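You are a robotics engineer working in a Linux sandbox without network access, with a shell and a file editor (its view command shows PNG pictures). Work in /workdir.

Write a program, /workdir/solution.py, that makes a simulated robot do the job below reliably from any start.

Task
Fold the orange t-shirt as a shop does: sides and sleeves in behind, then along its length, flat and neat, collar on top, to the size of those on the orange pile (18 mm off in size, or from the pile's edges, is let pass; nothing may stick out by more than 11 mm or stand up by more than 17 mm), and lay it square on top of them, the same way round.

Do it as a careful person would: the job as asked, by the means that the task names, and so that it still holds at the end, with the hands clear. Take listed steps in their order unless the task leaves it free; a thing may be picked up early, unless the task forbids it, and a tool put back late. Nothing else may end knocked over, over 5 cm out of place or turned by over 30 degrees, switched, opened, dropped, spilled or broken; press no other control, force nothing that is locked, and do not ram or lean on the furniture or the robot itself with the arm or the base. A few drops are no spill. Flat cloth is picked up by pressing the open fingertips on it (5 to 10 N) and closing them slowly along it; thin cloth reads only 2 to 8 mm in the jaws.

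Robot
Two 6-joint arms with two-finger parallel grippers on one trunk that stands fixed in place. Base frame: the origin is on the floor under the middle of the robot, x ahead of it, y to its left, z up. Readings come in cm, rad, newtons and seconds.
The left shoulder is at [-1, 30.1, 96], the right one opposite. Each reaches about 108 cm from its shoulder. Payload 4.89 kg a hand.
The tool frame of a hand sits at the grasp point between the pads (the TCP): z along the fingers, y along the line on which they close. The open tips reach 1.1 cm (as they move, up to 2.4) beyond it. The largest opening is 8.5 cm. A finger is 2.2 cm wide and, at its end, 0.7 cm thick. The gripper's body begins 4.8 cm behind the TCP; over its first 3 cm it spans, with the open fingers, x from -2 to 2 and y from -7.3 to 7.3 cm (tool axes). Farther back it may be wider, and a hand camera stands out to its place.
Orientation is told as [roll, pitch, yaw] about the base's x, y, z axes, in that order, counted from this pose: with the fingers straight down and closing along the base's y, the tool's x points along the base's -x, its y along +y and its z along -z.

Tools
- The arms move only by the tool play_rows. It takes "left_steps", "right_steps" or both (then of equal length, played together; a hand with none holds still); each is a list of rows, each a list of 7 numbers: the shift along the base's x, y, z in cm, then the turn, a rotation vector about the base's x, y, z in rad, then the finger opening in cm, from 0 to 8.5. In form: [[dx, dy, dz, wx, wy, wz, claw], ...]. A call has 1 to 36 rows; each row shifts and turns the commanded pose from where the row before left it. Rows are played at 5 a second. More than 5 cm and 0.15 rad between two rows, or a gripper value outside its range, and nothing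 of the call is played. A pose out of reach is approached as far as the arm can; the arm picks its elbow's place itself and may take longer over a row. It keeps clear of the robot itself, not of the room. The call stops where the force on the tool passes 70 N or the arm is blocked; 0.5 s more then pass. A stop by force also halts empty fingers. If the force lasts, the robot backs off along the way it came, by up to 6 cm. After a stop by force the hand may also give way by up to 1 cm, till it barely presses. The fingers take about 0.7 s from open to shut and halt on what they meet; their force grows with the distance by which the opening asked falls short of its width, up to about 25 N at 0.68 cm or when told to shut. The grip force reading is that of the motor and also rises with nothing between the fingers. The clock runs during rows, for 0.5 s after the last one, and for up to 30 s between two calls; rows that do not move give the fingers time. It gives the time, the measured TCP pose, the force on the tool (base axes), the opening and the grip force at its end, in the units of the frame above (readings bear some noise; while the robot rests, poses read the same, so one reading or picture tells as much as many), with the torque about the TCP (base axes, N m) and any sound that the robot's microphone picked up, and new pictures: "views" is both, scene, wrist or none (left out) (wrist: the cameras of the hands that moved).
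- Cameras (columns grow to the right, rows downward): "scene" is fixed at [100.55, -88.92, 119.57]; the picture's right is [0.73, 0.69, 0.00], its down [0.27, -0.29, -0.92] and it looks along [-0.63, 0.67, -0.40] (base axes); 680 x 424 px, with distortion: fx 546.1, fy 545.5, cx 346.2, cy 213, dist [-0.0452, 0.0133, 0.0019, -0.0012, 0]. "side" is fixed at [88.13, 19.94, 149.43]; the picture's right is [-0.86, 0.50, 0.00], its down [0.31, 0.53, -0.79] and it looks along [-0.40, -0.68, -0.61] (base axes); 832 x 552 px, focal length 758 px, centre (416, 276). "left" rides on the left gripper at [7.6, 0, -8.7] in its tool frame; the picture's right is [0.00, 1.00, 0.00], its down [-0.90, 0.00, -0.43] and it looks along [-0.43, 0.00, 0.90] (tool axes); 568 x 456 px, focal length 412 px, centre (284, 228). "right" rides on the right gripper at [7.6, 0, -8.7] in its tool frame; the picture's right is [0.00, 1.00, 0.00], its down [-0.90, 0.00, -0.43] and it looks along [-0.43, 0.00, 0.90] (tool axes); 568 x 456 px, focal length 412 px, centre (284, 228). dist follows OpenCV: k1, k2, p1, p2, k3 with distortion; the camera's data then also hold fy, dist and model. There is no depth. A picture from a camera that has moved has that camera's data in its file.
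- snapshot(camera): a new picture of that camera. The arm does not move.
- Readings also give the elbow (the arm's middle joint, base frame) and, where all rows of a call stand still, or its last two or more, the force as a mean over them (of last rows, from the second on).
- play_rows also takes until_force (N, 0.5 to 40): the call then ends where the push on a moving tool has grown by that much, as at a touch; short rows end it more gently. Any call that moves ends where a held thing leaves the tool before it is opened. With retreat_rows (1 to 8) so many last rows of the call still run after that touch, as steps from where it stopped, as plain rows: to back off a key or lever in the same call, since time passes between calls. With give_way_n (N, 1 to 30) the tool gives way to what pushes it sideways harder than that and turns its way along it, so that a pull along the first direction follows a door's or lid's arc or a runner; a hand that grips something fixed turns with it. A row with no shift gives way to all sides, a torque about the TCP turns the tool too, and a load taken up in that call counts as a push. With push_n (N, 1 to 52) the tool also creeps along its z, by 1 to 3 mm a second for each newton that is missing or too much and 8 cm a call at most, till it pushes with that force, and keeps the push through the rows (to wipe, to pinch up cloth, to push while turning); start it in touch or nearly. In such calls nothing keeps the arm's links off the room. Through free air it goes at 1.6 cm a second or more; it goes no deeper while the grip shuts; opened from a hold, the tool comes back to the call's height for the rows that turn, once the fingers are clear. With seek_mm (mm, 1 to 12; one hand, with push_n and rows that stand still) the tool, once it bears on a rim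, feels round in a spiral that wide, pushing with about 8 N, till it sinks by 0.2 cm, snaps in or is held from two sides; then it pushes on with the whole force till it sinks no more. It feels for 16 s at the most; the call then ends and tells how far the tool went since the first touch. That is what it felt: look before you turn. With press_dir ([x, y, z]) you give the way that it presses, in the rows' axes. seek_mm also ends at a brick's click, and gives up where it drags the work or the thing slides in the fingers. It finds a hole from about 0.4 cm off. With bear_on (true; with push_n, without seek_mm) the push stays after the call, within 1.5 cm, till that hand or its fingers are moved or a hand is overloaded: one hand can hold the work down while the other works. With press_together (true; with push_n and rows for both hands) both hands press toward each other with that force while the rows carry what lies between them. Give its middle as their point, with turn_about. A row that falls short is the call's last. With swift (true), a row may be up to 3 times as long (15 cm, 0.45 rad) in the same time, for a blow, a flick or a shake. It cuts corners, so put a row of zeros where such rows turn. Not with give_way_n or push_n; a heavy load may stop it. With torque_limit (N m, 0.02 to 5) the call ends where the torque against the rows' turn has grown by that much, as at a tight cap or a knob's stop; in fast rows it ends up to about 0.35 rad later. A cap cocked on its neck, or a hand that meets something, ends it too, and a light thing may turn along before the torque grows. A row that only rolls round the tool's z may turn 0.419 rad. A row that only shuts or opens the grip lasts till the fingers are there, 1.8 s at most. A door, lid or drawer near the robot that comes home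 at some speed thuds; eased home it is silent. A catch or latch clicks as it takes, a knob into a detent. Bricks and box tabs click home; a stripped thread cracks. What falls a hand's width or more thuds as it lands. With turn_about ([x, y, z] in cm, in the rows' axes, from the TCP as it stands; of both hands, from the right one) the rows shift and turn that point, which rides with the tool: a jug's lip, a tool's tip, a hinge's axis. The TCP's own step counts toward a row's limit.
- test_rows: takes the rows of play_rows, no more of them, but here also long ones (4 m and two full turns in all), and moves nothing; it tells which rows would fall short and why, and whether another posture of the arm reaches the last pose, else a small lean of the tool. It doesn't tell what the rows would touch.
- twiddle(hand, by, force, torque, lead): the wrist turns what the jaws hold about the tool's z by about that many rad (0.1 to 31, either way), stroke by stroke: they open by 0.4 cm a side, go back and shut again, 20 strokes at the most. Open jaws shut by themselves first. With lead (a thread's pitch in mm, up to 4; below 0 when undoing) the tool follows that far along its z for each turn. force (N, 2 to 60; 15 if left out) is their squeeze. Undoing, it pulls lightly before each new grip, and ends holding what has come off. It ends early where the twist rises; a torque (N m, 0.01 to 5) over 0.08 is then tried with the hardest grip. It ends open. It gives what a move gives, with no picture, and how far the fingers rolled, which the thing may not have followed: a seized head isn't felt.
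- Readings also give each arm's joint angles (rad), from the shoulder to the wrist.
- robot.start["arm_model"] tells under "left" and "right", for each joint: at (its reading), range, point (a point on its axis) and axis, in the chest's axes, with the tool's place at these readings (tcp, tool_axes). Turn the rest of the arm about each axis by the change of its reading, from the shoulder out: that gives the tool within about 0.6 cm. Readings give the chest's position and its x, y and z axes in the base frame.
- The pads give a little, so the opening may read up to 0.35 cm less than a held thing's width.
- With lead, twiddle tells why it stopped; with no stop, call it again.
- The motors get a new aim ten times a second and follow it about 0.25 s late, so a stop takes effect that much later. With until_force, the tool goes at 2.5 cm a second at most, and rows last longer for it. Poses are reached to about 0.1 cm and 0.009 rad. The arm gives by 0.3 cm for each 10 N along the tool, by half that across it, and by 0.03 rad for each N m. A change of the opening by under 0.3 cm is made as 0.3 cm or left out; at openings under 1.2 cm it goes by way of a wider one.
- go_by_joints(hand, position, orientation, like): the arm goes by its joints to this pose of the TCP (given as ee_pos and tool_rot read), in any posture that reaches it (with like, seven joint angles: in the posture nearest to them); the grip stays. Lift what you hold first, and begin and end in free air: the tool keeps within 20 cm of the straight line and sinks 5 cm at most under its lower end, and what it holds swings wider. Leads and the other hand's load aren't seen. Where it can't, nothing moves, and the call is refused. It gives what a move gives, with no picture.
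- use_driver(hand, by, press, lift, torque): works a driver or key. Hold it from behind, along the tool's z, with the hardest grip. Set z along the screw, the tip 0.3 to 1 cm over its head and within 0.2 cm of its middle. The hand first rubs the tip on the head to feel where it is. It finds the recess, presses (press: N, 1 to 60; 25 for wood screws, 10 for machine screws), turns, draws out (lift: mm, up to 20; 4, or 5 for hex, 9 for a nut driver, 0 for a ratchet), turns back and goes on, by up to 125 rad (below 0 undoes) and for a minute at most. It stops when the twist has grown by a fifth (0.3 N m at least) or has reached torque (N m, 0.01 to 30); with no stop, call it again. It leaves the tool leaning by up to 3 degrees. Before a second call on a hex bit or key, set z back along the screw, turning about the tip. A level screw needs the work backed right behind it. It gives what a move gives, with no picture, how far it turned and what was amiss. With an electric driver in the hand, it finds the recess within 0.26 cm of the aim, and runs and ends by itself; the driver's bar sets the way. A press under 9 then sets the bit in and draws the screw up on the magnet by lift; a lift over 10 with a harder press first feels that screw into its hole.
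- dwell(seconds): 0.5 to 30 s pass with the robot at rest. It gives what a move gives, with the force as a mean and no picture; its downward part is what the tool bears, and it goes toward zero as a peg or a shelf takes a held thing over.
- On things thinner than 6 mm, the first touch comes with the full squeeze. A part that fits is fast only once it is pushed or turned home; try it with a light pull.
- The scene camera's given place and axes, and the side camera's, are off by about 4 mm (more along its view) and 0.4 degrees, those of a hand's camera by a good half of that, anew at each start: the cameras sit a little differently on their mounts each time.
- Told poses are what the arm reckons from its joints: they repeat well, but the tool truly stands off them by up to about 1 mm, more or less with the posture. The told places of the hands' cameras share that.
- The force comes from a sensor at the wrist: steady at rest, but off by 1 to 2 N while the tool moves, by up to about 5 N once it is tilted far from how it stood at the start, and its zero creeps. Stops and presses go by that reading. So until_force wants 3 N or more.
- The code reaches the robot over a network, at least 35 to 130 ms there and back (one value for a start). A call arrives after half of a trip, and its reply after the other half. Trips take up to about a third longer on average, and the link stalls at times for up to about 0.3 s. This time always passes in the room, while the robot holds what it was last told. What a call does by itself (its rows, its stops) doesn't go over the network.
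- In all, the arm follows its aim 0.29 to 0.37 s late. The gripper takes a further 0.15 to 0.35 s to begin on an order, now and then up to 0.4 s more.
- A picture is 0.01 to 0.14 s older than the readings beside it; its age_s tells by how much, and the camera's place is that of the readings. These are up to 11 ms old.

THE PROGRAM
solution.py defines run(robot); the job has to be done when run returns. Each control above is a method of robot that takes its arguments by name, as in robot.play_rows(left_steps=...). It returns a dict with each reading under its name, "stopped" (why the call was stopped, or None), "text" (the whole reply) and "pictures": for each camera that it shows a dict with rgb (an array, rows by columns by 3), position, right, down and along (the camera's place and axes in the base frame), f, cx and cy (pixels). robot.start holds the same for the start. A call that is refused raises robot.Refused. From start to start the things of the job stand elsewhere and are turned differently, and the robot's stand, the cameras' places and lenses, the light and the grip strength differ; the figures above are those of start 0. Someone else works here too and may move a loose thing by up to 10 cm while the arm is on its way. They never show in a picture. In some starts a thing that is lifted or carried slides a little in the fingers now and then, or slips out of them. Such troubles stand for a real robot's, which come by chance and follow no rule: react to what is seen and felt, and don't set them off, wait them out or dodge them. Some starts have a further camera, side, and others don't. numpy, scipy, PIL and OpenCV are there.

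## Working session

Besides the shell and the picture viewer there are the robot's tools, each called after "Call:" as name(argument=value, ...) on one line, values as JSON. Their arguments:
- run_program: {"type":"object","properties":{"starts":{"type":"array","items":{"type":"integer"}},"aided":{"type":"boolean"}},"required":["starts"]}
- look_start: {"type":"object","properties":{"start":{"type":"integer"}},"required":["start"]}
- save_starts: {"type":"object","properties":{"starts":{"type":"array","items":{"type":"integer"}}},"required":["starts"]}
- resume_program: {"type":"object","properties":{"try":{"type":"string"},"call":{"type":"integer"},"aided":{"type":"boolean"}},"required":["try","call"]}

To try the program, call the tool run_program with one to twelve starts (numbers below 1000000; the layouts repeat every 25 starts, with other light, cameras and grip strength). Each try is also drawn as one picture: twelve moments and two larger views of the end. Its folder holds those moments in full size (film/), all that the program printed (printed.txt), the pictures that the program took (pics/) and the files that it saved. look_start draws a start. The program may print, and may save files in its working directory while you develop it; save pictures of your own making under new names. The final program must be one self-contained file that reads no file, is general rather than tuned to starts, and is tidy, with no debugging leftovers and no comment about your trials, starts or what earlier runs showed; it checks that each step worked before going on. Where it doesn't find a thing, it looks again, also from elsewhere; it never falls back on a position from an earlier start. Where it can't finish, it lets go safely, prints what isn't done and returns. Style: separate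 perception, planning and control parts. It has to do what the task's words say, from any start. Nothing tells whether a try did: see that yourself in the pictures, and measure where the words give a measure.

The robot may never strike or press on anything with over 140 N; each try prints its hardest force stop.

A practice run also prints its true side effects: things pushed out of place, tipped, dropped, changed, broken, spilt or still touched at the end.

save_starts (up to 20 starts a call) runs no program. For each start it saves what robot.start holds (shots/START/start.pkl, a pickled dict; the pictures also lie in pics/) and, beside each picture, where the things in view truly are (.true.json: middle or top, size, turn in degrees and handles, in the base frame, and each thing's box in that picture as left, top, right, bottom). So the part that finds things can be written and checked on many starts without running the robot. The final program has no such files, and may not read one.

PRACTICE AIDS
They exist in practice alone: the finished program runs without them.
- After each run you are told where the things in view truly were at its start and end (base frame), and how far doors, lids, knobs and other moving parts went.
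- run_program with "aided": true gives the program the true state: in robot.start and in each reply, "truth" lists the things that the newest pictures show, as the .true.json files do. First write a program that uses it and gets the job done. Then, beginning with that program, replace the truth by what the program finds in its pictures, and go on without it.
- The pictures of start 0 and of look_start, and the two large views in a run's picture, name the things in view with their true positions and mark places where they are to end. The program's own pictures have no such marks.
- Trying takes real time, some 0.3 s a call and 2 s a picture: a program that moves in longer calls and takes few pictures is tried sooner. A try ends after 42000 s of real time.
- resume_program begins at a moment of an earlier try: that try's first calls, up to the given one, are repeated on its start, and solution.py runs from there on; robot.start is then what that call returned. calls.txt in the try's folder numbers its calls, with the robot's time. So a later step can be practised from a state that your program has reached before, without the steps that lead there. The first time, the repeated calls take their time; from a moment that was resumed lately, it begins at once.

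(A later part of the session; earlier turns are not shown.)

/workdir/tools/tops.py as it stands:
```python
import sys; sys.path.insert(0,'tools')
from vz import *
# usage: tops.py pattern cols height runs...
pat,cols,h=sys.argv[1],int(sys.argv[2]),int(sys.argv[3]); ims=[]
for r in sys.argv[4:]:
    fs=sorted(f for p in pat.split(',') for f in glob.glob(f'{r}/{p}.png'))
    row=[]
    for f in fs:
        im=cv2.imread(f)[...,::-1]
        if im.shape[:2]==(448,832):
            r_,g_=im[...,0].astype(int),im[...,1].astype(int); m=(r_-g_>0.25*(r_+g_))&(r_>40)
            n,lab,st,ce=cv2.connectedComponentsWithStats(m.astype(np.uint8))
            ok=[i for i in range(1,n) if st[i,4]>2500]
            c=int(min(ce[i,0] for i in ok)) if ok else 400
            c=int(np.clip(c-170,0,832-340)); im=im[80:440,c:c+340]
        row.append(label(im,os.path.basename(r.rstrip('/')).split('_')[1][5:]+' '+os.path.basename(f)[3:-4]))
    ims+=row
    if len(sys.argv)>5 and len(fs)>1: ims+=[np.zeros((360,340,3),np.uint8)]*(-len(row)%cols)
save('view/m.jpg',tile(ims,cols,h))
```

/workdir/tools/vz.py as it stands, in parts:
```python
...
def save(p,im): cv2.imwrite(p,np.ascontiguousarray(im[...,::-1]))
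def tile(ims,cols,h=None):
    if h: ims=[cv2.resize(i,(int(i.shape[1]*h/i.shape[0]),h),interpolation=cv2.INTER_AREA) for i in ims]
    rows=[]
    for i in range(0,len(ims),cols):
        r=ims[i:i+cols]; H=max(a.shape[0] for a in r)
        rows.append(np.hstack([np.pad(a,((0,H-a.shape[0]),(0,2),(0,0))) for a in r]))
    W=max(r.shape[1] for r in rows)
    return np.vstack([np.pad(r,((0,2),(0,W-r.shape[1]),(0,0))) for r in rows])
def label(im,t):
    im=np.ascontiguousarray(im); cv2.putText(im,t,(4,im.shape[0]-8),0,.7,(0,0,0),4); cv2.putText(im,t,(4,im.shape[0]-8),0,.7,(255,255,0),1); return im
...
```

```bash
cd /workdir && for s in 132 130 137; do echo "=== $s"; grep -v '^#' runs/035_start$s/log.txt | grep -v '^  truth' | cut -c1-220; done
```

```text
=== 132
  TRUEPILE [([50.9, -16.0], -117.0), ([51.9, -15.5], -120.0)]
  PILE True [ 50.6 -16.3] -116.6 [21.  23.7] top 78.1 Table(z=np.float64(74.01988166744339), near=np.float64(20.75), far=np.float64(92.25), left=np.float64(74.75))
  LOOK 1 survey area 301
MOVE string {'left': ([46.1, 18.9], [63.2, 7.7, 75.3])} way [ 0. -1.] slack 0.0
  LOOK 2 string area 532
MOVE string {'left': ([55.2, 36.8], [63.2, 7.7, 75.3])} way [ 0. -1.] slack 0.0
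  LOOK 3 string area 549
MOVE ends {'left': ([69.5, 47.5], [39.4, 46.4, 75.3]), 'right': ([62.8, 5.5], [32.1, 5.0, 75.3])} way [-0.98  0.17] slack 13.9
  LOOK 4 ends area 1157 flat 0.72 creased 0.836 face_up True 
MOVE hem {'left': ([64.6, 5.1], [79.3, 36.4, 75.3]), 'right': ([29.0, -0.1], [67.2, 3.0, 75.3])} way [ 0.94 -0.34] slack 0.5
  LOOK 5 hem area 1346 flat 0.79 creased 0.886 face_up True 
MOVE cuffs {'left': ([80.7, 35.7], [30.7, 59.6, 75.3]), 'right': ([30.8, 29.0], [30.8, 9.8, 75.3])} way [-1.  0.] slack 0.7
PUTDOWN a place is out of reach
  LOOK 6 cuffs area 1350 flat 0.791 creased 0.885 face_up True 
MOVE cuffs {'left': ([80.4, 35.7], [30.8, 59.6, 75.3]), 'right': ([30.6, 29.0], [30.7, 9.8, 75.3])} way [-1.  0.] slack 0.7
PUTDOWN a place is out of reach
  LOOK 7 cuffs area 1348 flat 0.792 creased 0.886 face_up True 
MOVE string {'left': ([68.1, 3.3], [63.2, 7.7, 75.3])} way [ 0. -1.] slack 0.0
  LOOK 8 string area 477
MOVE ends {'left': ([63.0, 50.0], [39.4, 46.5, 75.3]), 'right': ([64.0, 7.2], [32.1, 4.9, 75.3])} way [-0.98  0.17] slack 13.7
  LOOK 9 ends area 906 flat 0.623 creased 0.89 face_up None 
MOVE hem {'left': ([49.7, 11.2], [76.6, 28.9, 75.3]), 'right': ([30.9, 4.4], [69.9, 10.5, 75.3])} way [ 0.94 -0.34] slack 12.0
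  LOOK 10 hem area 965 flat 0.647 creased 0.869 face_up None 
MOVE side {'left': ([45.4, 39.9], [78.2, 51.2, 75.3]), 'right': ([76.6, 27.4], [78.2, 18.2, 75.3])} way [1. 0.] slack 0.5
PUTDOWN a pinch caught nothing
  LOOK 11 side area 965 flat 0.653 creased 0.863 face_up None 
MOVE cuffs {'left': ([32.8, 29.4], [30.8, 56.3, 75.3]), 'right': ([76.5, 27.5], [30.8, 13.1, 75.3])} way [-1.  0.] slack 7.2
  LOOK 12 cuffs area 1258 flat 0.789 creased 0.944 face_up None 
MOVE side {'left': ([54.3, 54.0], [78.2, 50.5, 75.3]), 'right': ([59.3, 22.3], [78.2, 18.9, 75.3])} way [1. 0.] slack 1.3
  LOOK 13 side area 1466 flat 0.879 creased 0.901 face_up True 
MOVE hem {'left': ([78.4, 18.1], [78.0, 32.7, 75.3]), 'right': ([50.4, 14.1], [68.5, 6.7, 75.3])} way [ 0.94 -0.34] slack 3.7
  LOOK 14 hem area 1444 flat 0.87 creased 0.933 face_up True FLAT
MOVE crease {'left': ([32.4, 21.7], [53.4, 52.5, 75.3]), 'right': ([69.6, 9.8], [78.1, 22.9, 75.3])} way [0.77 0.64] slack 2.5
  LOOK 15 crease area 1279
  LOCATE [73.3 14.8] 130.7 match 0.923
    side 1 [12.7, 13.8, 14.7, 15.3, 16.0, 16.5, 22.4, 26.3, 25.6, 21.5, 15.8]
    side -1 [-10.4, -10.3, -10.3, -10.3, -10.4, -10.4, -10.4, -10.1, -10.2, -10.4, -10.4]
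    end 1 [45.0, 45.8, 46.4, 45.4, 45.0, 45.4, 45.3]
    end -1 [-0.6, -0.1, -0.3, -0.0, 0.1, 0.6, 0.2]
  DEMAND 1.6 {'the outline is wrong': 0.51, 'the hem is crooked': 0.44, 'the right fold is crooked': 0.14, 'the left side is uneven': 1.64}
PUTDOWN None
  LOOK 16 crease area 1288
MOVE side {'left': ([33.6, 22.3], [78.2, 51.4, 75.3]), 'right': ([64.8, 8.8], [78.2, 18.0, 75.3])} way [1. 0.] slack 0.5
  LOOK 17 side area 1653 flat 0.925 creased 0.93 face_up True FLAT
MOVE crease {'left': ([43.4, 51.3], [52.7, 53.2, 75.3]), 'right': ([51.7, 11.2], [78.8, 22.2, 75.3])} way [0.77 0.64] slack 2.5
  LOOK 18 crease area 1405
  LOCATE [73.2 15. ] 129.8 match 0.911
    side 1 [18.1, 18.1, 18.3, 18.3, 18.3, 18.3, 18.1, 23.7, 26.5, 26.1, 19.4]
    side -1 [-10.1, -10.2, -10.3, -10.3, -10.3, -10.3, -10.4, -10.3, -10.3, -10.3, -10.1]
    end 1 [46.1, 46.9, 47.2, 46.2, 46.4, 47.9, 46.6]
    end -1 [-0.7, 0.0, 0.1, 0.0, -0.1, -0.2, -0.3]
  DEMAND 1.6 {'the outline is wrong': 0.59, 'the hem is crooked': 0.34, 'the right fold is crooked': 0.17, 'the left side is uneven': 0.54}
MOVE side fold {'left': ([31.5, 26.7], [53.4, 44.9, 75.5]), 'right': ([60.0, 5.7], [68.9, 13.1, 75.5])} way [0.77 0.64] slack 0.0
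  LOOK 19 side fold area 948
  LOCATE [73.3 14.5] 129.2 match 0.945
    side 1 [10.4, 10.5, 10.3, 10.3, 10.1, 10.2, 10.2, 9.9, 10.0, 9.8, 9.8]
    side -1 [-10.5, -10.4, -10.3, -10.3, -10.3, -10.2, -10.1, -10.0, -9.9, -9.8, -9.6]
    end 1 [46.2, 47.0, 48.0, 46.7, 46.6, 48.2, 46.6]
    end -1 [0.2, 0.3, 0.3, 0.0, -0.3, -0.5, -0.5]
  DEMAND 1.6 {'the outline is wrong': 0.36, 'the hem is crooked': 0.43, 'the right fold is crooked': 0.56, 'the left fold is crooked': 0.4}
MOVE length fold {'left': ([51.9, 53.2], [77.0, 22.4, 76.2]), 'right': ([39.1, 43.7], [65.1, 11.8, 76.2])} way [ 0.63 -0.78] slack 0.0
  LOOK 20 length fold area 411
  BOX [66.3 23. ] -50.3 [21.4 23.1]
    side 1 [10.4, 10.4, 10.5, 10.6, 10.6, 10.8, 10.8, 10.8, 10.6, 10.6, 10.6]
    side -1 [-10.1, -10.4, -10.4, -10.5, -10.8, -10.9, -10.9, -10.8, -10.7, -10.6, -10.5]
    end 1 [11.4, 11.6, 11.1, 10.9, 10.8, 10.6, 10.9]
    end -1 [-11.5, -11.4, -6.5, -11.6, -11.3, -11.2, -11.0]
  DEMAND 1.6 {'the size is wrong': 0.36, 'the shoulders miss the hem': -0.34, 'a side is crooked': 0.58, "the front isn't on top": 0.17}
  RELIEF 1 top 76.72 hump 1.3 known 348 true top 78.1
  DEMAND 1.6 {'it stands up': 0.81}
  PILE True [ 50.6 -16.4] -116.6 [21.  23.7] top 78.1 Table(z=np.float64(74.01988166744339), near=np.float64(20.75), far=np.float64(92.25), left=np.float64(74.75))
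MOVE stack {'left': ([77.2, 23.6], [60.9, -11.9, 80.3]), 'right': ([64.2, 12.1], [53.1, -27.4, 80.3])} way [ 0.89 -0.45] slack 0.0
  RELIEF 2 top 80.9 hump 1.6 known 355 true top 82.3
  BOX [ 50.6 -16.4] -26.6 [21.  23.7]
    side 1 [10.1, 10.0, 10.1, 10.2, 10.4, 10.4, 10.4, 10.4, 10.5, 10.8, 10.8]
    side -1 [-10.8, -10.7, -11.0, -11.1, -11.1, -11.1, -11.0, -11.0, -10.7, -10.6, -10.4]
    end 1 [11.5, 11.6, 11.2, 10.6, 11.6, 11.2, 10.7]
    end -1 [-12.1, -12.1, -7.3, -12.1, -12.0, -11.9, -11.6]
  TRUE corners in pile frame [[-10.0, -11.6], [-9.6, 10.7], [11.1, 9.6], [10.1, -11.3]] neck [-1.6 10.4] 79.5 top 82.3
  DEMAND 1.6 {'it sticks out': 0.35, 'it leaves the pile bare': 0.0, 'it stands up': 1.0, "the front isn't on top": 0.18}
PUTDOWN None
=== 130
  TRUEPILE [([49.9, -28.7], -80.0), ([51.1, -27.5], -83.0)]
  PILE True [ 49.8 -28.9] -80.5 [21.3 23.7] top 77.94 Table(z=np.float64(74.02988046744589), near=np.float64(21.25), far=np.float64(92.5), left=np.float64(64.75))
  LOOK 1 survey area 300
MOVE string {'left': ([44.7, 13.7], [43.8, 1.1, 75.3])} way [ 0. -1.] slack 0.0
  LOOK 2 string area 490
MOVE string {'left': ([43.0, 28.2], [43.8, 1.1, 75.3])} way [ 0. -1.] slack 0.0
  LOOK 3 string area 705
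MOVE ends {'left': ([41.9, 45.9], [40.3, 45.2, 75.3]), 'right': ([43.9, -1.5], [32.2, -1.0, 75.3])} way [-0.98  0.17] slack 9.0
  LOOK 4 ends area 1015 flat 0.697 creased 0.941 face_up None 
MOVE cuffs {'left': ([64.0, 23.2], [36.3, 39.5, 75.3]), 'right': ([33.4, -4.5], [36.2, -1.3, 75.3])} way [-1.  0.] slack 9.7
  LOOK 5 cuffs area 1154 flat 0.719 creased 0.883 face_up None 
MOVE hem {'left': ([66.8, 33.1], [73.5, 40.5, 75.3]), 'right': ([66.0, 1.4], [79.0, 9.8, 75.3])} way [0.98 0.17] slack 0.5
  LOOK 6 hem area 1547 flat 0.902 creased 0.923 face_up False 
MOVE hem {'left': ([72.2, 39.9], [44.0, 47.5, 75.3]), 'right': ([78.5, 9.1], [28.5, 20.7, 75.3])} way [-0.87  0.5 ] slack 0.6
  LOOK 7 hem area 1586 flat 0.905 creased 0.926 face_up True FLAT
MOVE crease {'left': ([39.3, 44.2], [42.2, 37.3, 75.3]), 'right': ([75.5, 26.1], [25.3, 1.0, 75.3])} way [-0.91  0.42] slack 2.5
  LOOK 8 crease area 1323
  LOCATE [51.9 35.7] -115.8 match 0.867
    side 1 [12.8, 12.6, 12.5, 13.9, 15.2, 16.3, 21.9, 25.2, 28.4, 24.2, 20.2]
    side -1 [-10.6, -10.7, -10.5, -10.2, -10.4, -10.5, -10.5, -10.4, -10.5, -10.5, -10.3]
    end 1 [46.8, 47.5, 48.4, 47.3, 46.5, 47.0, 47.5]
    end -1 [0.1, 0.1, 0.1, -0.0, -0.1, -0.1, 0.4]
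  DEMAND 1.6 {'the outline is wrong': 0.88, 'the hem is crooked': 0.16, 'the right fold is crooked': 0.27, 'the left side is uneven': 1.85}
PUTDOWN None
  LOOK 9 crease area 1337
MOVE side {'left': ([60.2, 27.4], [81.7, 29.6, 75.3]), 'right': ([61.0, -6.6], [75.8, -3.4, 75.3])} way [ 0.98 -0.17] slack 0.5
  LOOK 10 side area 1573 flat 0.917 creased 0.932 face_up False 
MOVE cuffs {'left': ([31.8, 18.0], [36.2, 44.0, 75.3]), 'right': ([77.2, -3.4], [36.2, -5.7, 75.3])} way [-1.  0.] slack 0.8
  LOOK 11 cuffs area 1341 flat 0.765 creased 0.918 face_up None 
MOVE hem {'left': ([67.2, 34.9], [73.8, 39.2, 75.3]), 'right': ([70.5, 6.1], [78.7, 11.1, 75.3])} way [0.98 0.17] slack 2.9
  LOOK 12 hem area 1474 flat 0.892 creased 0.925 face_up False 
MOVE hem {'left': ([74.7, 39.9], [43.7, 46.9, 75.3]), 'right': ([78.3, 10.1], [28.8, 21.3, 75.3])} way [-0.87  0.5 ] slack 1.9
  LOOK 13 hem area 1497 flat 0.901 creased 0.931 face_up True 
MOVE side {'left': ([29.4, 19.8], [81.7, 29.8, 75.3]), 'right': ([58.4, 1.1], [75.8, -3.6, 75.3])} way [ 0.98 -0.17] slack 0.5
  LOOK 14 side area 1632 flat 0.918 creased 0.935 face_up False 
MOVE cuffs {'left': ([32.3, 15.4], [36.2, 43.4, 75.3]), 'right': ([77.4, -4.0], [36.2, -5.2, 75.3])} way [-1.  0.] slack 2.0
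  LOOK 15 cuffs area 1310 flat 0.747 creased 0.917 face_up None 
MOVE hem {'left': ([66.5, 34.9], [73.6, 40.3, 75.3]), 'right': ([68.5, 3.7], [78.9, 9.9, 75.3])} way [0.98 0.17] slack 0.7
  LOOK 16 hem area 1536 flat 0.904 creased 0.925 face_up False FLAT
MOVE hem {'left': ([74.0, 40.9], [43.9, 47.3, 75.3]), 'right': ([79.3, 10.4], [28.6, 20.9, 75.3])} way [-0.87  0.5 ] slack 1.0
  LOOK 17 hem area 1563 flat 0.888 creased 0.936 face_up True FLAT
MOVE crease {'left': ([29.4, 24.9], [71.7, 8.5, 75.3]), 'right': ([68.0, 8.2], [35.8, -12.3, 75.3])} way [ 0.5  -0.87] slack 2.5
PUTDOWN None
=== 137
  TRUEPILE [([80.7, -10.3], -65.0), ([81.5, -9.5], -67.0)]
  PILE True [ 80.5 -10.4] -64.3 [20.9 23.3] top 78.18 Table(z=np.float64(74.03988046744588), near=np.float64(45.5), far=np.float64(116.75), left=np.float64(79.5))
  LOOK 1 survey area 304
MOVE string {'left': ([88.0, 20.9], [68.0, 13.6, 75.3])} way [ 0. -1.] slack 0.0
  LOOK 2 string area 447
MOVE ends {'left': ([64.9, 54.9], [91.5, 57.5, 75.3]), 'right': ([68.8, 14.1], [84.5, 17.6, 75.3])} way [ 0.98 -0.17] slack 15.5
  LOOK 3 ends area 692 flat 0.585 creased 0.728 face_up None 
MOVE string {'left': ([92.7, 60.9], [68.0, 13.6, 75.3])} way [ 0. -1.] slack 0.0
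  LOOK 4 string area 576
MOVE ends {'left': ([70.1, 56.5], [92.1, 61.0, 75.3]), 'right': ([67.9, 8.4], [83.9, 14.1, 75.3])} way [ 0.98 -0.17] slack 8.3
  LOOK 5 ends area 760 flat 0.62 creased 0.784 face_up None 
MOVE string {'left': ([84.3, 13.0], [68.0, 13.6, 75.3])} way [ 0. -1.] slack 0.0
  LOOK 6 string area 624
MOVE ends {'left': ([65.2, 65.1], [92.4, 62.7, 75.3]), 'right': ([67.1, 13.6], [83.6, 12.5, 75.3])} way [ 0.98 -0.17] slack 5.0
  LOOK 7 ends area 1066 flat 0.711 creased 0.932 face_up None 
MOVE cuffs {'left': ([92.9, 65.4], [89.7, 58.2, 75.3]), 'right': ([60.8, 29.2], [81.3, 11.0, 75.3])} way [ 0.98 -0.17] slack 2.5
  LOOK 8 cuffs area 1263 flat 0.77 creased 0.947 face_up None 
MOVE hem {'left': ([59.3, 56.1], [95.5, 40.9, 75.3]), 'right': ([52.8, 25.5], [95.5, 10.2, 75.3])} way [1. 0.] slack 0.8
  LOOK 9 hem area 1642 flat 0.915 creased 0.935 face_up True FLAT
MOVE crease {'left': ([95.8, 36.8], [93.6, 15.0, 75.3]), 'right': ([53.6, 33.3], [57.4, -5.9, 75.3])} way [ 0.5  -0.87] slack 2.5
PUTDOWN None
  LOOK 10 crease area 1643
MOVE crease {'left': ([95.9, 36.8], [93.6, 15.1, 75.3]), 'right': ([53.6, 33.3], [57.4, -5.9, 75.3])} way [ 0.5  -0.87] slack 2.5
PUTDOWN None
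```

```bash
cd /workdir && python3 tools/tops.py 'relief*' 3 288 runs/035_start146 runs/035_start129 runs/035_start127 runs/035_start132; cat tools/vz.py; ls runs/035_start146 runs/035_start146/film
```

```text
import json, numpy as np, cv2, glob, os, sys
def load(path):
    base=path[:-4] if path.endswith('.png') else path
    j=base+'.json'
    if not os.path.exists(j):
        j=os.path.join(os.path.dirname(base),'000_'+base.split('_')[-1]+'.json')
    c=json.load(open(j)); c={k:(np.array(v) if isinstance(v,list) else v) for k,v in c.items()}
    c['rgb']=cv2.imread(base+'.png')[...,::-1].copy(); return c
def project(c,P):
    d=np.asarray(P,float)-c['position']; z=d@c['along']; x=d@c['right']/z; y=d@c['down']/z
    if 'dist' in c:
        k1,k2,p1,p2,k3=c['dist']; r2=np.minimum(x*x+y*y,2); k=1+k1*r2+k2*r2*r2
        x,y=x*k+2*p1*x*y+p2*(r2+2*x*x),y*k+p1*(r2+2*y*y)+2*p2*x*y
    return np.stack([np.where(z>0,c['f']*x+c['cx'],-1e3),c.get('fy',c['f'])*y+c['cy']],-1)
def ortho(c,z=74,xr=(20,130),yr=(-110,90),ppc=5):
    X,Y=np.meshgrid(xr[1]-np.arange(int((xr[1]-xr[0])*ppc))/ppc,yr[1]-np.arange(int((yr[1]-yr[0])*ppc))/ppc,indexing='ij')
    uv=project(c,np.stack([X,Y,np.full_like(X,z)],-1)).astype(np.float32)
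    return cv2.remap(c['rgb'],uv[...,0],uv[...,1],cv2.INTER_LINEAR)
def grid(im,xr,yr,ppc,step=10):
    im=im.copy(); ov=im.copy()
    for x in range(int(np.ceil(xr[0]/step))*step,int(xr[1])+1,step):
        r=int(round((xr[1]-x)*ppc)); cv2.line(ov,(0,r),(im.shape[1],r),(0,255,255),1); cv2.putText(im,str(x),(0,r-2),0,.4,(0,255,255),1);cv2.putText(ov,str(x),(0,r-2),0,.4,(0,255,255),1)
    for y in range(int(np.ceil(yr[0]/step))*step,int(yr[1])+1,step):
        r=int(round((yr[1]-y)*ppc)); cv2.line(ov,(r,0),(r,im.shape[0]),(0,255,255),1); cv2.putText(im,str(y),(r+2,12),0,.4,(0,255,255),1);cv2.putText(ov,str(y),(r+2,12),0,.4,(0,255,255),1)
    return cv2.addWeighted(im,.75,ov,.25,0)
def save(p,im): cv2.imwrite(p,np.ascontiguousarray(im[...,::-1]))
def tile(ims,cols,h=None):
    if h: ims=[cv2.resize(i,(int(i.shape[1]*h/i.shape[0]),h),interpolation=cv2.INTER_AREA) for i in ims]
    rows=[]
    for i in range(0,len(ims),cols):
        r=ims[i:i+cols]; H=max(a.shape[0] for a in r)
        rows.append(np.hstack([np.pad(a,((0,H-a.shape[0]),(0,2),(0,0))) for a in r]))
    W=max(r.shape[1] for r in rows)
    return np.vstack([np.pad(r,((0,2),(0,W-r.shape[1]),(0,0))) for r in rows])
def label(im,t):
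    im=np.ascontiguousarray(im); cv2.putText(im,t,(4,im.shape[0]-8),0,.7,(0,0,0),4); cv2.putText(im,t,(4,im.shape[0]-8),0,.7,(255,255,0),1); return im
if __name__=='__main__':
    run=sys.argv[1]; cols=int(sys.argv[2]); h=int(sys.argv[3]); pats=sys.argv[4:] or ['*']
    fs=sorted(set(f for p in pats for f in glob.glob(f'{run}/pics/{p}.png')))
    fs=[f for f in fs if not os.path.basename(f).startswith('000')]
    save('view/m.jpg',tile([label(cv2.imread(f)[...,::-1],os.path.basename(f)[:-4]) for f in fs],cols,h))
runs/035_start146:
calls.txt
film
film.png
log.txt
pics
printed.txt
raw01_survey.png
raw02_string.png
raw03_ends.png
raw04_hem.png
raw05_hem.png
raw06_crease.png
raw07_sidefold.png
raw08_lengthfold.png
raw09_placed.png
relief01_lengthfold.png
relief02_stack.png
solution.py
top01_survey.png
top02_string.png
top03_ends.png
top04_hem.png
top05_hem.png
top06_crease.png
top07_sidefold.png
top08_lengthfold.png
top09_placed.png

runs/035_start146/film:
00_0s.png
01_19s.png
02_37s.png
03_57s.png
04_81s.png
05_99s.png
06_130s.png
07_155s.png
08_185s.png
09_224s.png
10_267s.png
11_309s.png
```

View /workdir/view/m.jpg

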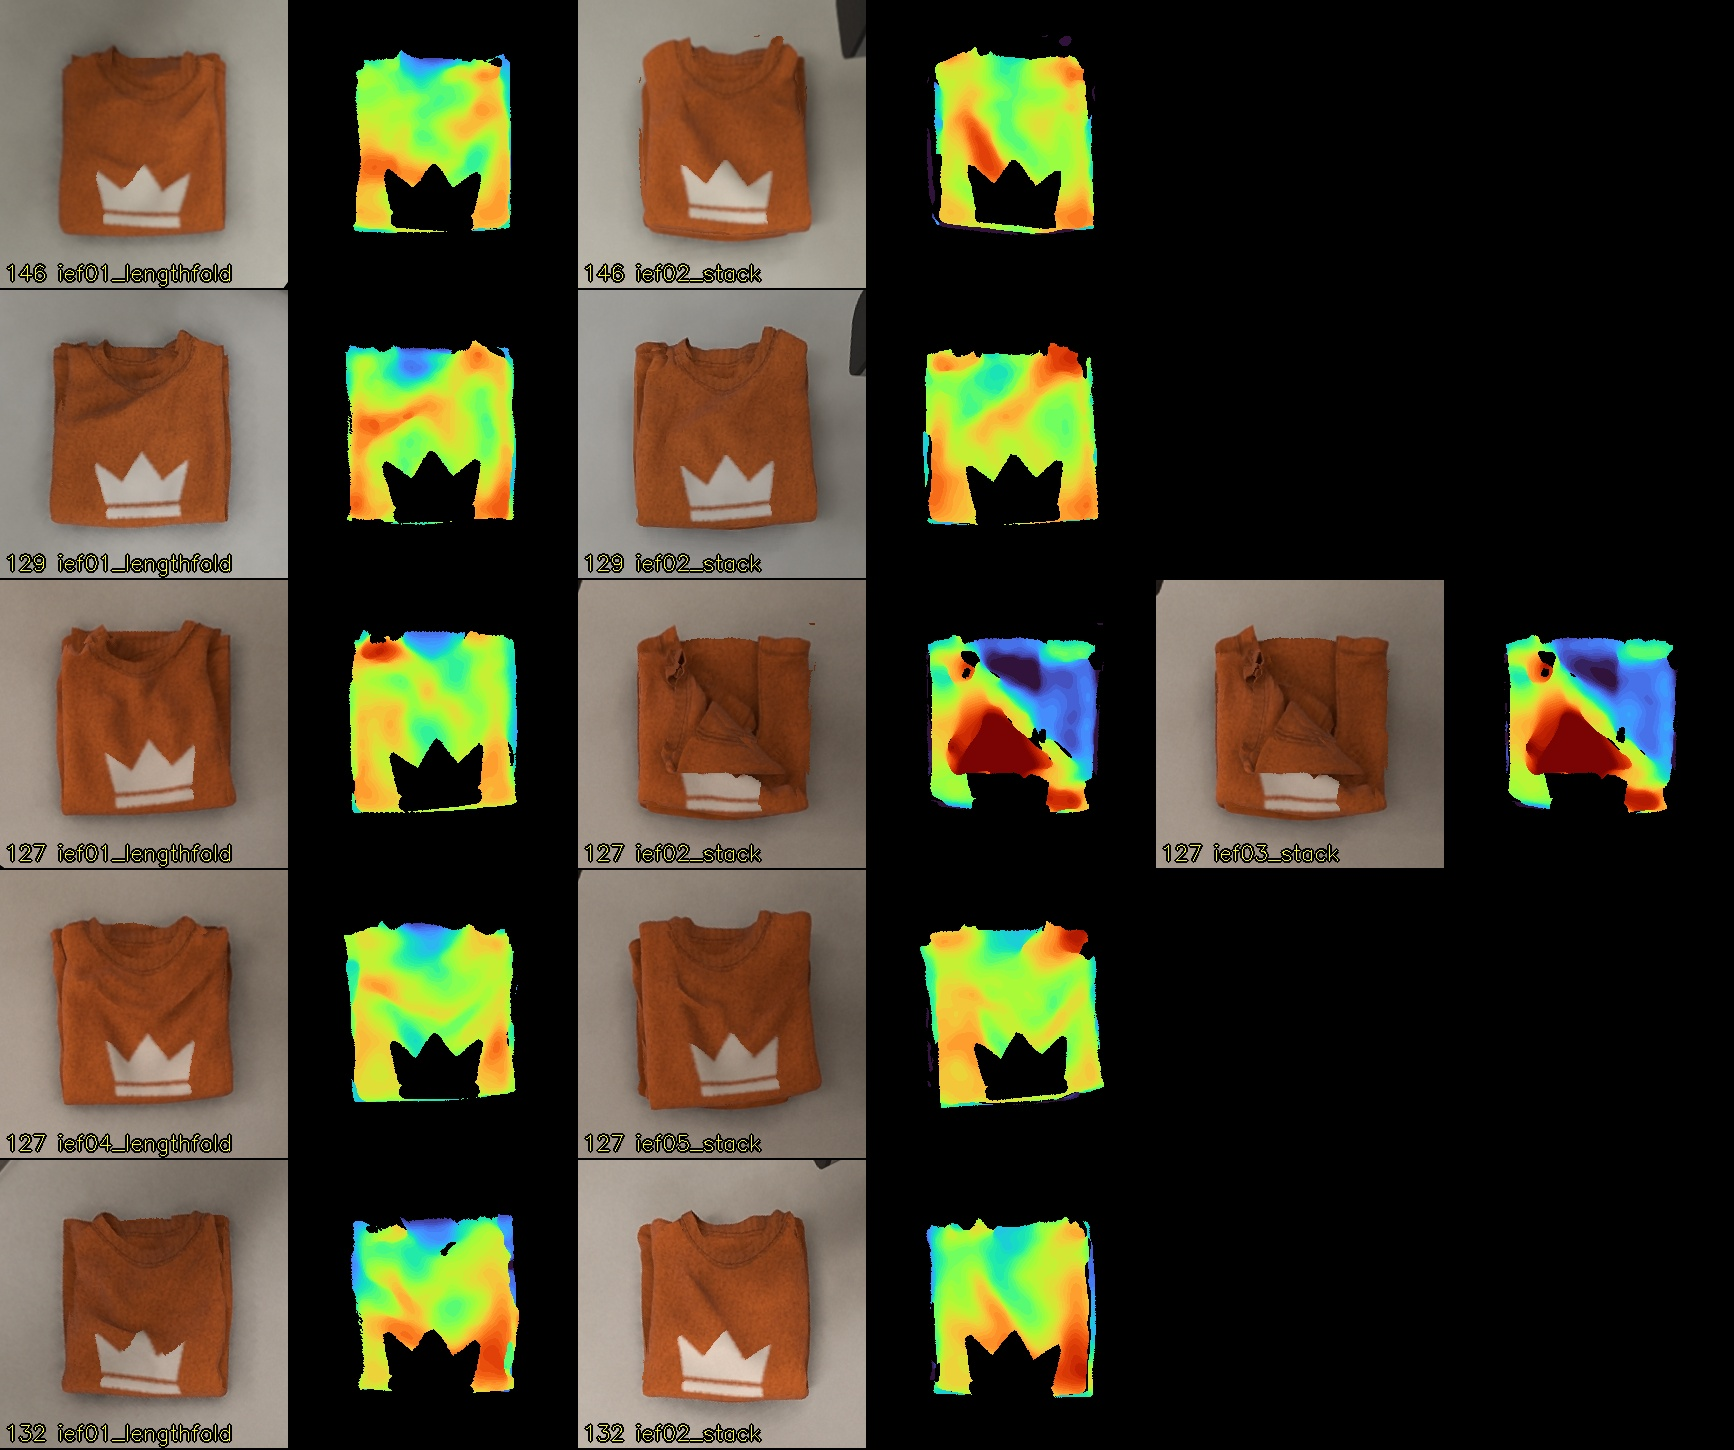

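```bash
cd /workdir && ls runs/035_start146/pics | tail -12; cat tools/endview.py; python3 - <<'E'
import sys; sys.path.insert(0,'tools')
from vz import *
ims=[]
for r in ('146','129','132'):
    fs=sorted(glob.glob(f'runs/035_start{r}/pics/*_right.png'))[-4:-1]
    for f in fs:
        im=cv2.imread(f)[...,::-1][60:400,110:460]
        ims.append(label(cv2.resize(im,None,fx=1.7,fy=1.7,interpolation=cv2.INTER_CUBIC),r))
save('view/m.jpg',tile(ims,3))
E
```

```text
157_right.json
157_right.png
160_right.json
160_right.png
173_right.json
173_right.png
175_right.json
175_right.png
177_right.json
177_right.png
179_right.json
179_right.png
import sys,glob,json; sys.path.insert(0,'tools')
from vz import *
# endview.py runs... : package, placed, scene and side crops
ims=[]
def crop(im,cx,cy,half,size=390):
    im=np.pad(im,((400,400),(400,400),(0,0))); cx,cy=int(cx)+400,int(cy)+400
    return cv2.resize(im[cy-half:cy+half,cx-half:cx+half],(size,size),interpolation=cv2.INTER_CUBIC)
def blob(im,which):
    r,g=im[...,0].astype(int),im[...,1].astype(int); m=(r-g>0.25*(r+g))&(r>40)
    n,lab,st,ce=cv2.connectedComponentsWithStats(cv2.morphologyEx(m.astype(np.uint8),cv2.MORPH_CLOSE,np.ones((5,5)))); ok=[i for i in range(1,n) if st[i,4]>600]
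    if not ok: return None
    i=min(ok,key=lambda i:ce[i,0]) if which=='left' else max(ok,key=lambda i:st[i,4]); return st[i,0]+st[i,2]//2,st[i,1]+st[i,3]//2,int(max(st[i,2],st[i,3])*.6)
for d in sys.argv[1:]:
    tag=d.rstrip('/').split('/')[-1].replace('_start','/')
    fs=sorted(glob.glob(d+'/raw*fold.png'))[-1:]+sorted(glob.glob(d+'/top*placed.png'))[-1:]+sorted(glob.glob(d+'/pics/*scene.png'))[-1:]+sorted(glob.glob(d+'/pics/*side.png'))[1:][-1:]
    row=[]
    for f in fs:
        im=cv2.imread(f)[...,::-1]; b=blob(im,'left' if 'raw' in f else 'big')
        if b: row.append(label(crop(im,b[0],b[1],76 if 'pics' not in f else b[2]),tag+' '+os.path.basename(f)[:-4]))
    ims+=row+[np.zeros((390,390,3),np.uint8)]*(4-len(row))
save('view/m.jpg',tile(ims,4))
```

View /workdir/runs/035_start146/film.png

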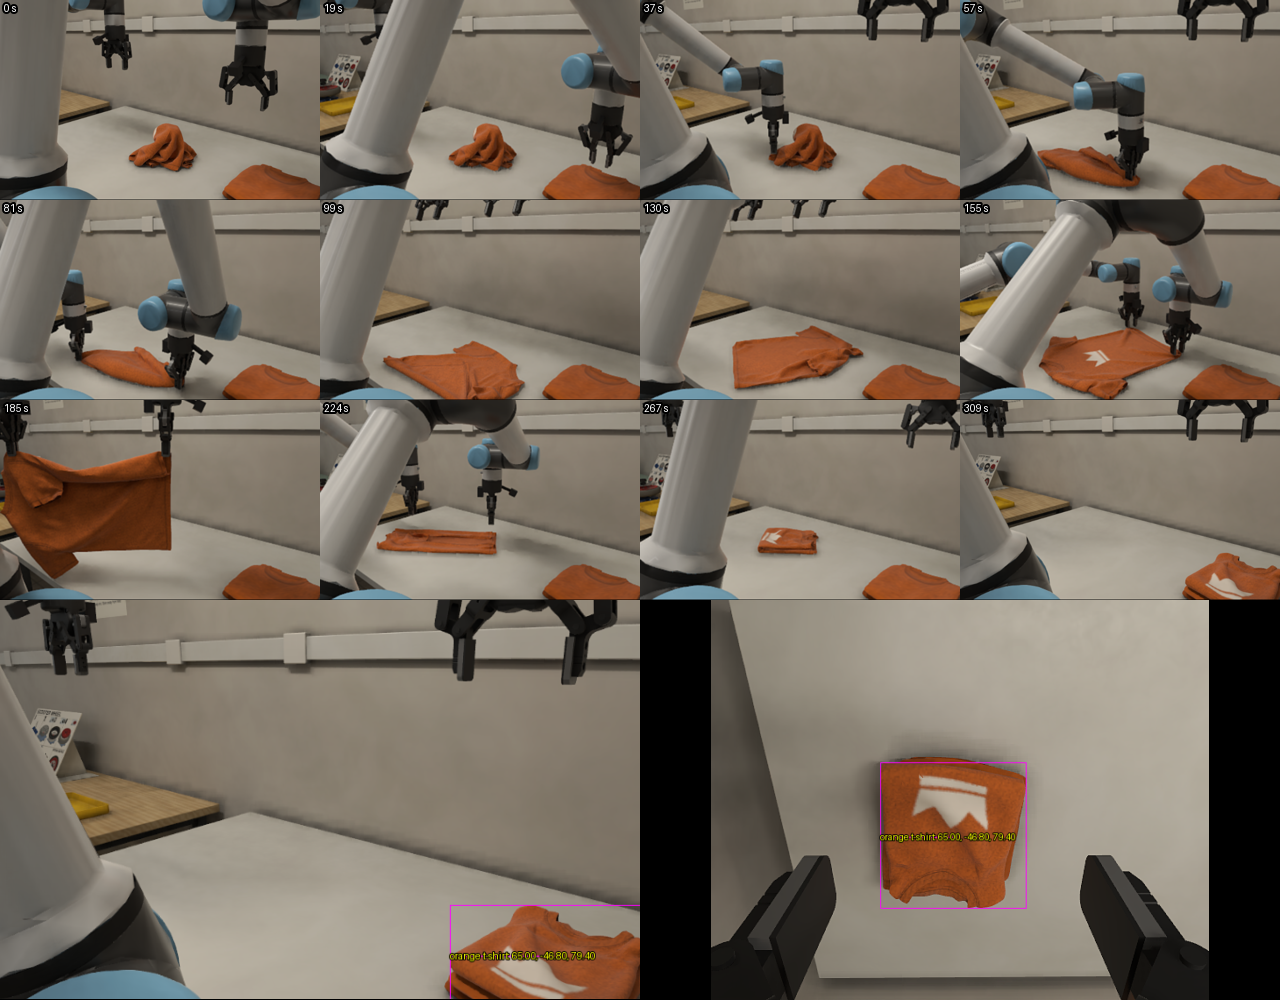

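```bash
cd /workdir && tail -12 runs/035_start130/log.txt | cut -c1-420; echo; grep -n -A8 'MOVE crease' runs/035_start137/log.txt | cut -c1-420; echo; grep -A6 -m1 'MOVE cuffs' runs/035_start132/log.txt | cut -c1-420; tail -5 runs/035_start130/calls.txt | cut -c1-300
```

```text
#247 [3280s] t=563.9 n=7 {'until_force': 6.0}  L[29.4,24.8,76.5] [0.01,0.05,-0.41] F[0.0,0.4,0.1] o3.64 g0.1 R[67.9,8.3,76.7] [0.0,-0.0,2.73] F[0.4,0.0,0.7] o3.64 g0.0
#248 [3297s] t=566.2 n=3 {'push_n': 6.0}  L[29.5,24.8,76.5] [0.01,0.05,-0.42] F[1.1,-0.3,1.5] o3.64 g0.4 R[68.0,8.4,76.5] [-0.0,-0.0,2.73] F[-0.8,-0.7,7.5] o3.67 g0.4
#249 [3307s] t=567.6 n=3 {'push_n': 6.0}  L[29.4,24.8,76.5] [0.01,0.05,-0.41] F[0.0,0.0,1.6] o3.67 g0.2 R[68.0,8.4,76.5] [-0.0,-0.0,2.73] F[0.0,-0.5,6.4] o3.67 g0.4
#250 [3317s] t=568.9 n=3 {'push_n': 6.0}  L[29.5,24.8,76.5] [0.01,0.05,-0.41] F[-0.4,1.9,7.6] o3.64 g0.3 R[68.0,8.4,76.5] [-0.0,-0.0,2.73] F[-0.4,-1.2,5.9] o3.67 g0.4
#251 [3386s] t=576.2 n=4   L[29.4,24.8,76.6] [0.01,0.05,-0.41] F[0.2,0.3,0.5] o0.24 g27.4 R[67.9,8.4,76.7] [0.0,-0.01,2.73] F[1.2,-0.1,4.4] o0.49 g3.6
#252 [3433s] t=581.5 n=24   L[51.1,43.4,115.6] [0.0,0.0,-2.54] F[-0.5,0.2,-0.8] o0.21 g27.9 R[17.9,21.9,115.4] [0.0,0.0,0.61] F[1.0,-0.4,-0.2] o0.32 g27.9 right hand out of reach, approached as far as the arm can: row 23 (row 23: the arm would meet the other arm; short by 0.5 cm and 0.017 rad)
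#253 [3444s] t=582.2 n=2  stopped in row 1 (left hand): the arm was blocked (arm near the other arm); the commanded pose is now the measured one L[51.1,43.4,115.6] [0.0,0.0,-2.54] F[-0.8,0.3,-1.0] o0.21 g27.6 R[17.9,21.9,115.4] [0.0,0.0,0.61] F[0.9,-0.3,-0.1] o0.32 g28.1
PUTDOWN None
#254 [3484s] t=585.9 n=15   L[59.9,29.9,84.5] [0.0,0.0,-2.54] F[-0.1,0.5,0.2] o0.21 g27.1 R[26.7,8.3,84.4] [0.0,0.0,0.61] F[0.4,-0.2,0.4] o0.32 g27.7
#255 [3503s] t=589.0 n=4   L[59.9,29.9,84.5] [-0.0,0.0,-2.54] F[0.5,0.3,-0.1] o5.04 g0.1 R[26.7,8.3,84.4] [0.0,0.0,0.61] F[0.4,0.0,0.5] o5.04 g0.0
#256 [3504s] t=591.1 n=7   L[59.8,29.8,93.5] [0.0,-0.0,-2.54] F[0.4,0.0,-0.6] o5.04 g0.0 R[26.7,8.3,93.5] [0.0,0.0,0.61] F[0.9,0.0,0.2] o5.04 g0.0
#257 [3507s] t=595.8 n=20   L[44.0,42.8,118.4] [0.0,-0.0,-0.0] F[0.3,0.1,-0.7] o5.04 g0.0 R[44.0,-32.9,118.4] [0.0,0.0,0.0] F[0.5,-0.6,0.3] o5.04 g0.0

198:MOVE crease {'left': ([95.8, 36.8], [93.6, 15.0, 75.3]), 'right': ([53.6, 33.3], [57.4, -5.9, 75.3])} way [ 0.5  -0.87] slack 2.5
199-#170 [2095s] t=332.3 n=14   L[90.1,37.6,97.6] [-0.01,-0.04,0.05] F[0.0,0.8,-0.5] o3.64 g0.0 R[54.4,28.5,96.5] [0.03,-0.03,0.05] F[0.3,0.1,-0.1] o3.67 g0.0 left hand out of reach, approached as far as the arm can: row 9 (row 9: the arm would meet the other arm; short by 1.0 cm and 0.0 rad)
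200-#171 [2096s] t=333.3 n=6   L[90.4,37.5,97.0] [-0.01,-0.04,0.05] F[0.1,0.9,-0.3] o3.64 g0.0 R[54.4,28.7,95.8] [0.03,-0.03,0.05] F[0.2,0.4,-0.2] o3.64 g0.0 left hand out of reach, approached as far as the arm can: row 1 (row 1: the arm would meet the other arm; short by 1.0 cm and 0.0 rad) right hand out of reach, approached as far as the arm can: row 1 (row 1: the arm would meet the other arm; short by 1.0 cm and 
201-#172 [2096s] t=334.2 n=6   L[90.4,37.5,96.9] [-0.01,-0.04,0.05] F[0.3,0.9,-0.4] o3.64 g0.0 R[54.3,29.2,94.2] [0.03,-0.03,0.05] F[-0.2,0.2,-0.5] o3.64 g0.1 left hand out of reach, approached as far as the arm can: row 1 (row 1: the arm would meet the other arm; short by 1.8 cm and 0.0 rad)
202-PUTDOWN None
203-#173 [2098s] t=337.2 n=11   L[63.4,52.6,123.8] [0.0,0.4,0.0] F[-0.9,0.2,-1.4] o8.51 g0.1 R[52.0,7.9,121.8] [0.0,0.21,0.0] F[0.0,0.0,-0.5] o8.51 g0.0
204-#174 snap left
205-#175 snap right
206-#176 [2099s] t=338.9 n=3   L[64.8,52.6,124.5] [-0.0,0.17,0.0] F[-0.5,0.2,-1.0] o8.51 g0.1 R[55.5,8.0,122.6] [0.0,0.03,0.0] F[-0.2,-0.3,-0.6] o8.51 g0.1
--
217:MOVE crease {'left': ([95.9, 36.8], [93.6, 15.1, 75.3]), 'right': ([53.6, 33.3], [57.4, -5.9, 75.3])} way [ 0.5  -0.87] slack 2.5
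218-#185 [2107s] t=346.3 n=13   L[90.4,37.3,97.9] [-0.01,-0.04,0.06] F[-0.1,0.8,-0.1] o3.67 g0.1 R[54.6,28.3,96.5] [0.03,-0.03,0.05] F[-0.1,0.3,-0.1] o3.67 g0.1 left hand out of reach, approached as far as the arm can: row 9 (row 9: the arm would meet the other arm; short by 4.3 cm and 0.035 rad) right hand out of reach, approached as far as the arm can: row 9 (row 9: the arm would meet the other arm; short by 3.2 cm
219-#186 [2107s] t=347.3 n=6   L[90.6,37.3,97.0] [-0.01,-0.04,0.06] F[0.1,0.8,-0.2] o3.67 g0.1 R[54.6,28.6,95.9] [0.03,-0.03,0.05] F[0.6,0.6,0.0] o3.67 g0.1 left hand out of reach, approached as far as the arm can: row 1 (row 1: the arm would meet the other arm; short by 1.0 cm and 0.0 rad) right hand out of reach, approached as far as the arm can: row 1 (row 1: the arm would meet the other arm; short by 1.0 cm and 0
220-#187 [2108s] t=348.0 n=6  stopped in row 1 (left hand): the arm was blocked (arm near the other arm); the commanded pose is now the measured one L[90.6,37.3,97.0] [-0.01,-0.04,0.06] F[-0.2,0.6,0.2] o3.67 g0.0 R[54.6,28.6,95.9] [0.03,-0.03,0.05] F[0.4,0.4,-0.1] o3.67 g0.1 left hand out of reach, approached as far as the arm can: row 1 (row 1: the arm would meet the other arm; short by 1.0 cm and 0.0 rad) right han
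221-PUTDOWN None
222-#188 [2110s] t=352.1 n=16   L[44.0,71.8,118.5] [0.0,-0.0,0.0] F[0.4,0.2,-0.5] o3.67 g0.1 R[44.0,-20.0,118.4] [0.0,-0.0,0.0] F[0.2,0.7,-1.1] o3.67 g0.1

MOVE cuffs {'left': ([80.7, 35.7], [30.7, 59.6, 75.3]), 'right': ([30.8, 29.0], [30.8, 9.8, 75.3])} way [-1.  0.] slack 0.7
#81 [1145s] t=167.8 n=15   L[72.8,37.5,98.8] [0.01,0.04,0.23] F[-0.1,0.2,0.0] o4.64 g0.1 R[35.0,24.1,98.4] [0.01,0.04,0.2] F[0.0,-0.5,0.5] o4.6 g0.0 left hand out of reach, approached as far as the arm can: row 10 (row 10: the arm would meet the other arm; short by 3.6 cm and 0.035 rad) right hand out of reach, approached as far as the arm can: row 10 (row 10: the arm would meet the other arm; short by 2.8 cm and 0.0
#82 [1146s] t=168.7 n=6   L[72.9,37.4,98.7] [0.01,0.04,0.23] F[0.3,0.3,0.5] o4.64 g0.1 R[34.6,24.5,96.5] [0.01,0.04,0.2] F[0.0,0.1,0.4] o4.6 g0.1 left hand out of reach, approached as far as the arm can: row 1 (row 1: the arm would meet the other arm; short by 1.9 cm and 0.0 rad)
#83 [1146s] t=169.7 n=6   L[73.3,37.4,97.9] [0.01,0.04,0.23] F[0.3,0.1,-0.3] o4.64 g0.1 R[34.3,25.0,94.9] [0.0,0.03,0.21] F[-0.1,0.5,0.1] o4.6 g0.0 left hand out of reach, approached as far as the arm can: row 1 (row 1: the arm would meet the other arm; short by 1.1 cm and 0.0 rad)
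PUTDOWN a place is out of reach
#84 [1148s] t=172.2 n=9   L[54.3,41.3,124.2] [0.0,0.43,0.0] F[0.4,0.8,0.3] o8.5 g0.0 R[47.0,7.9,122.9] [0.0,0.3,0.0] F[-0.3,-0.1,0.7] o8.5 g0.0
#85 snap left
253 582.2 s play_rows
254 585.9 s play_rows
255 589.0 s play_rows
256 591.1 s play_rows
257 595.8 s play_rows
```

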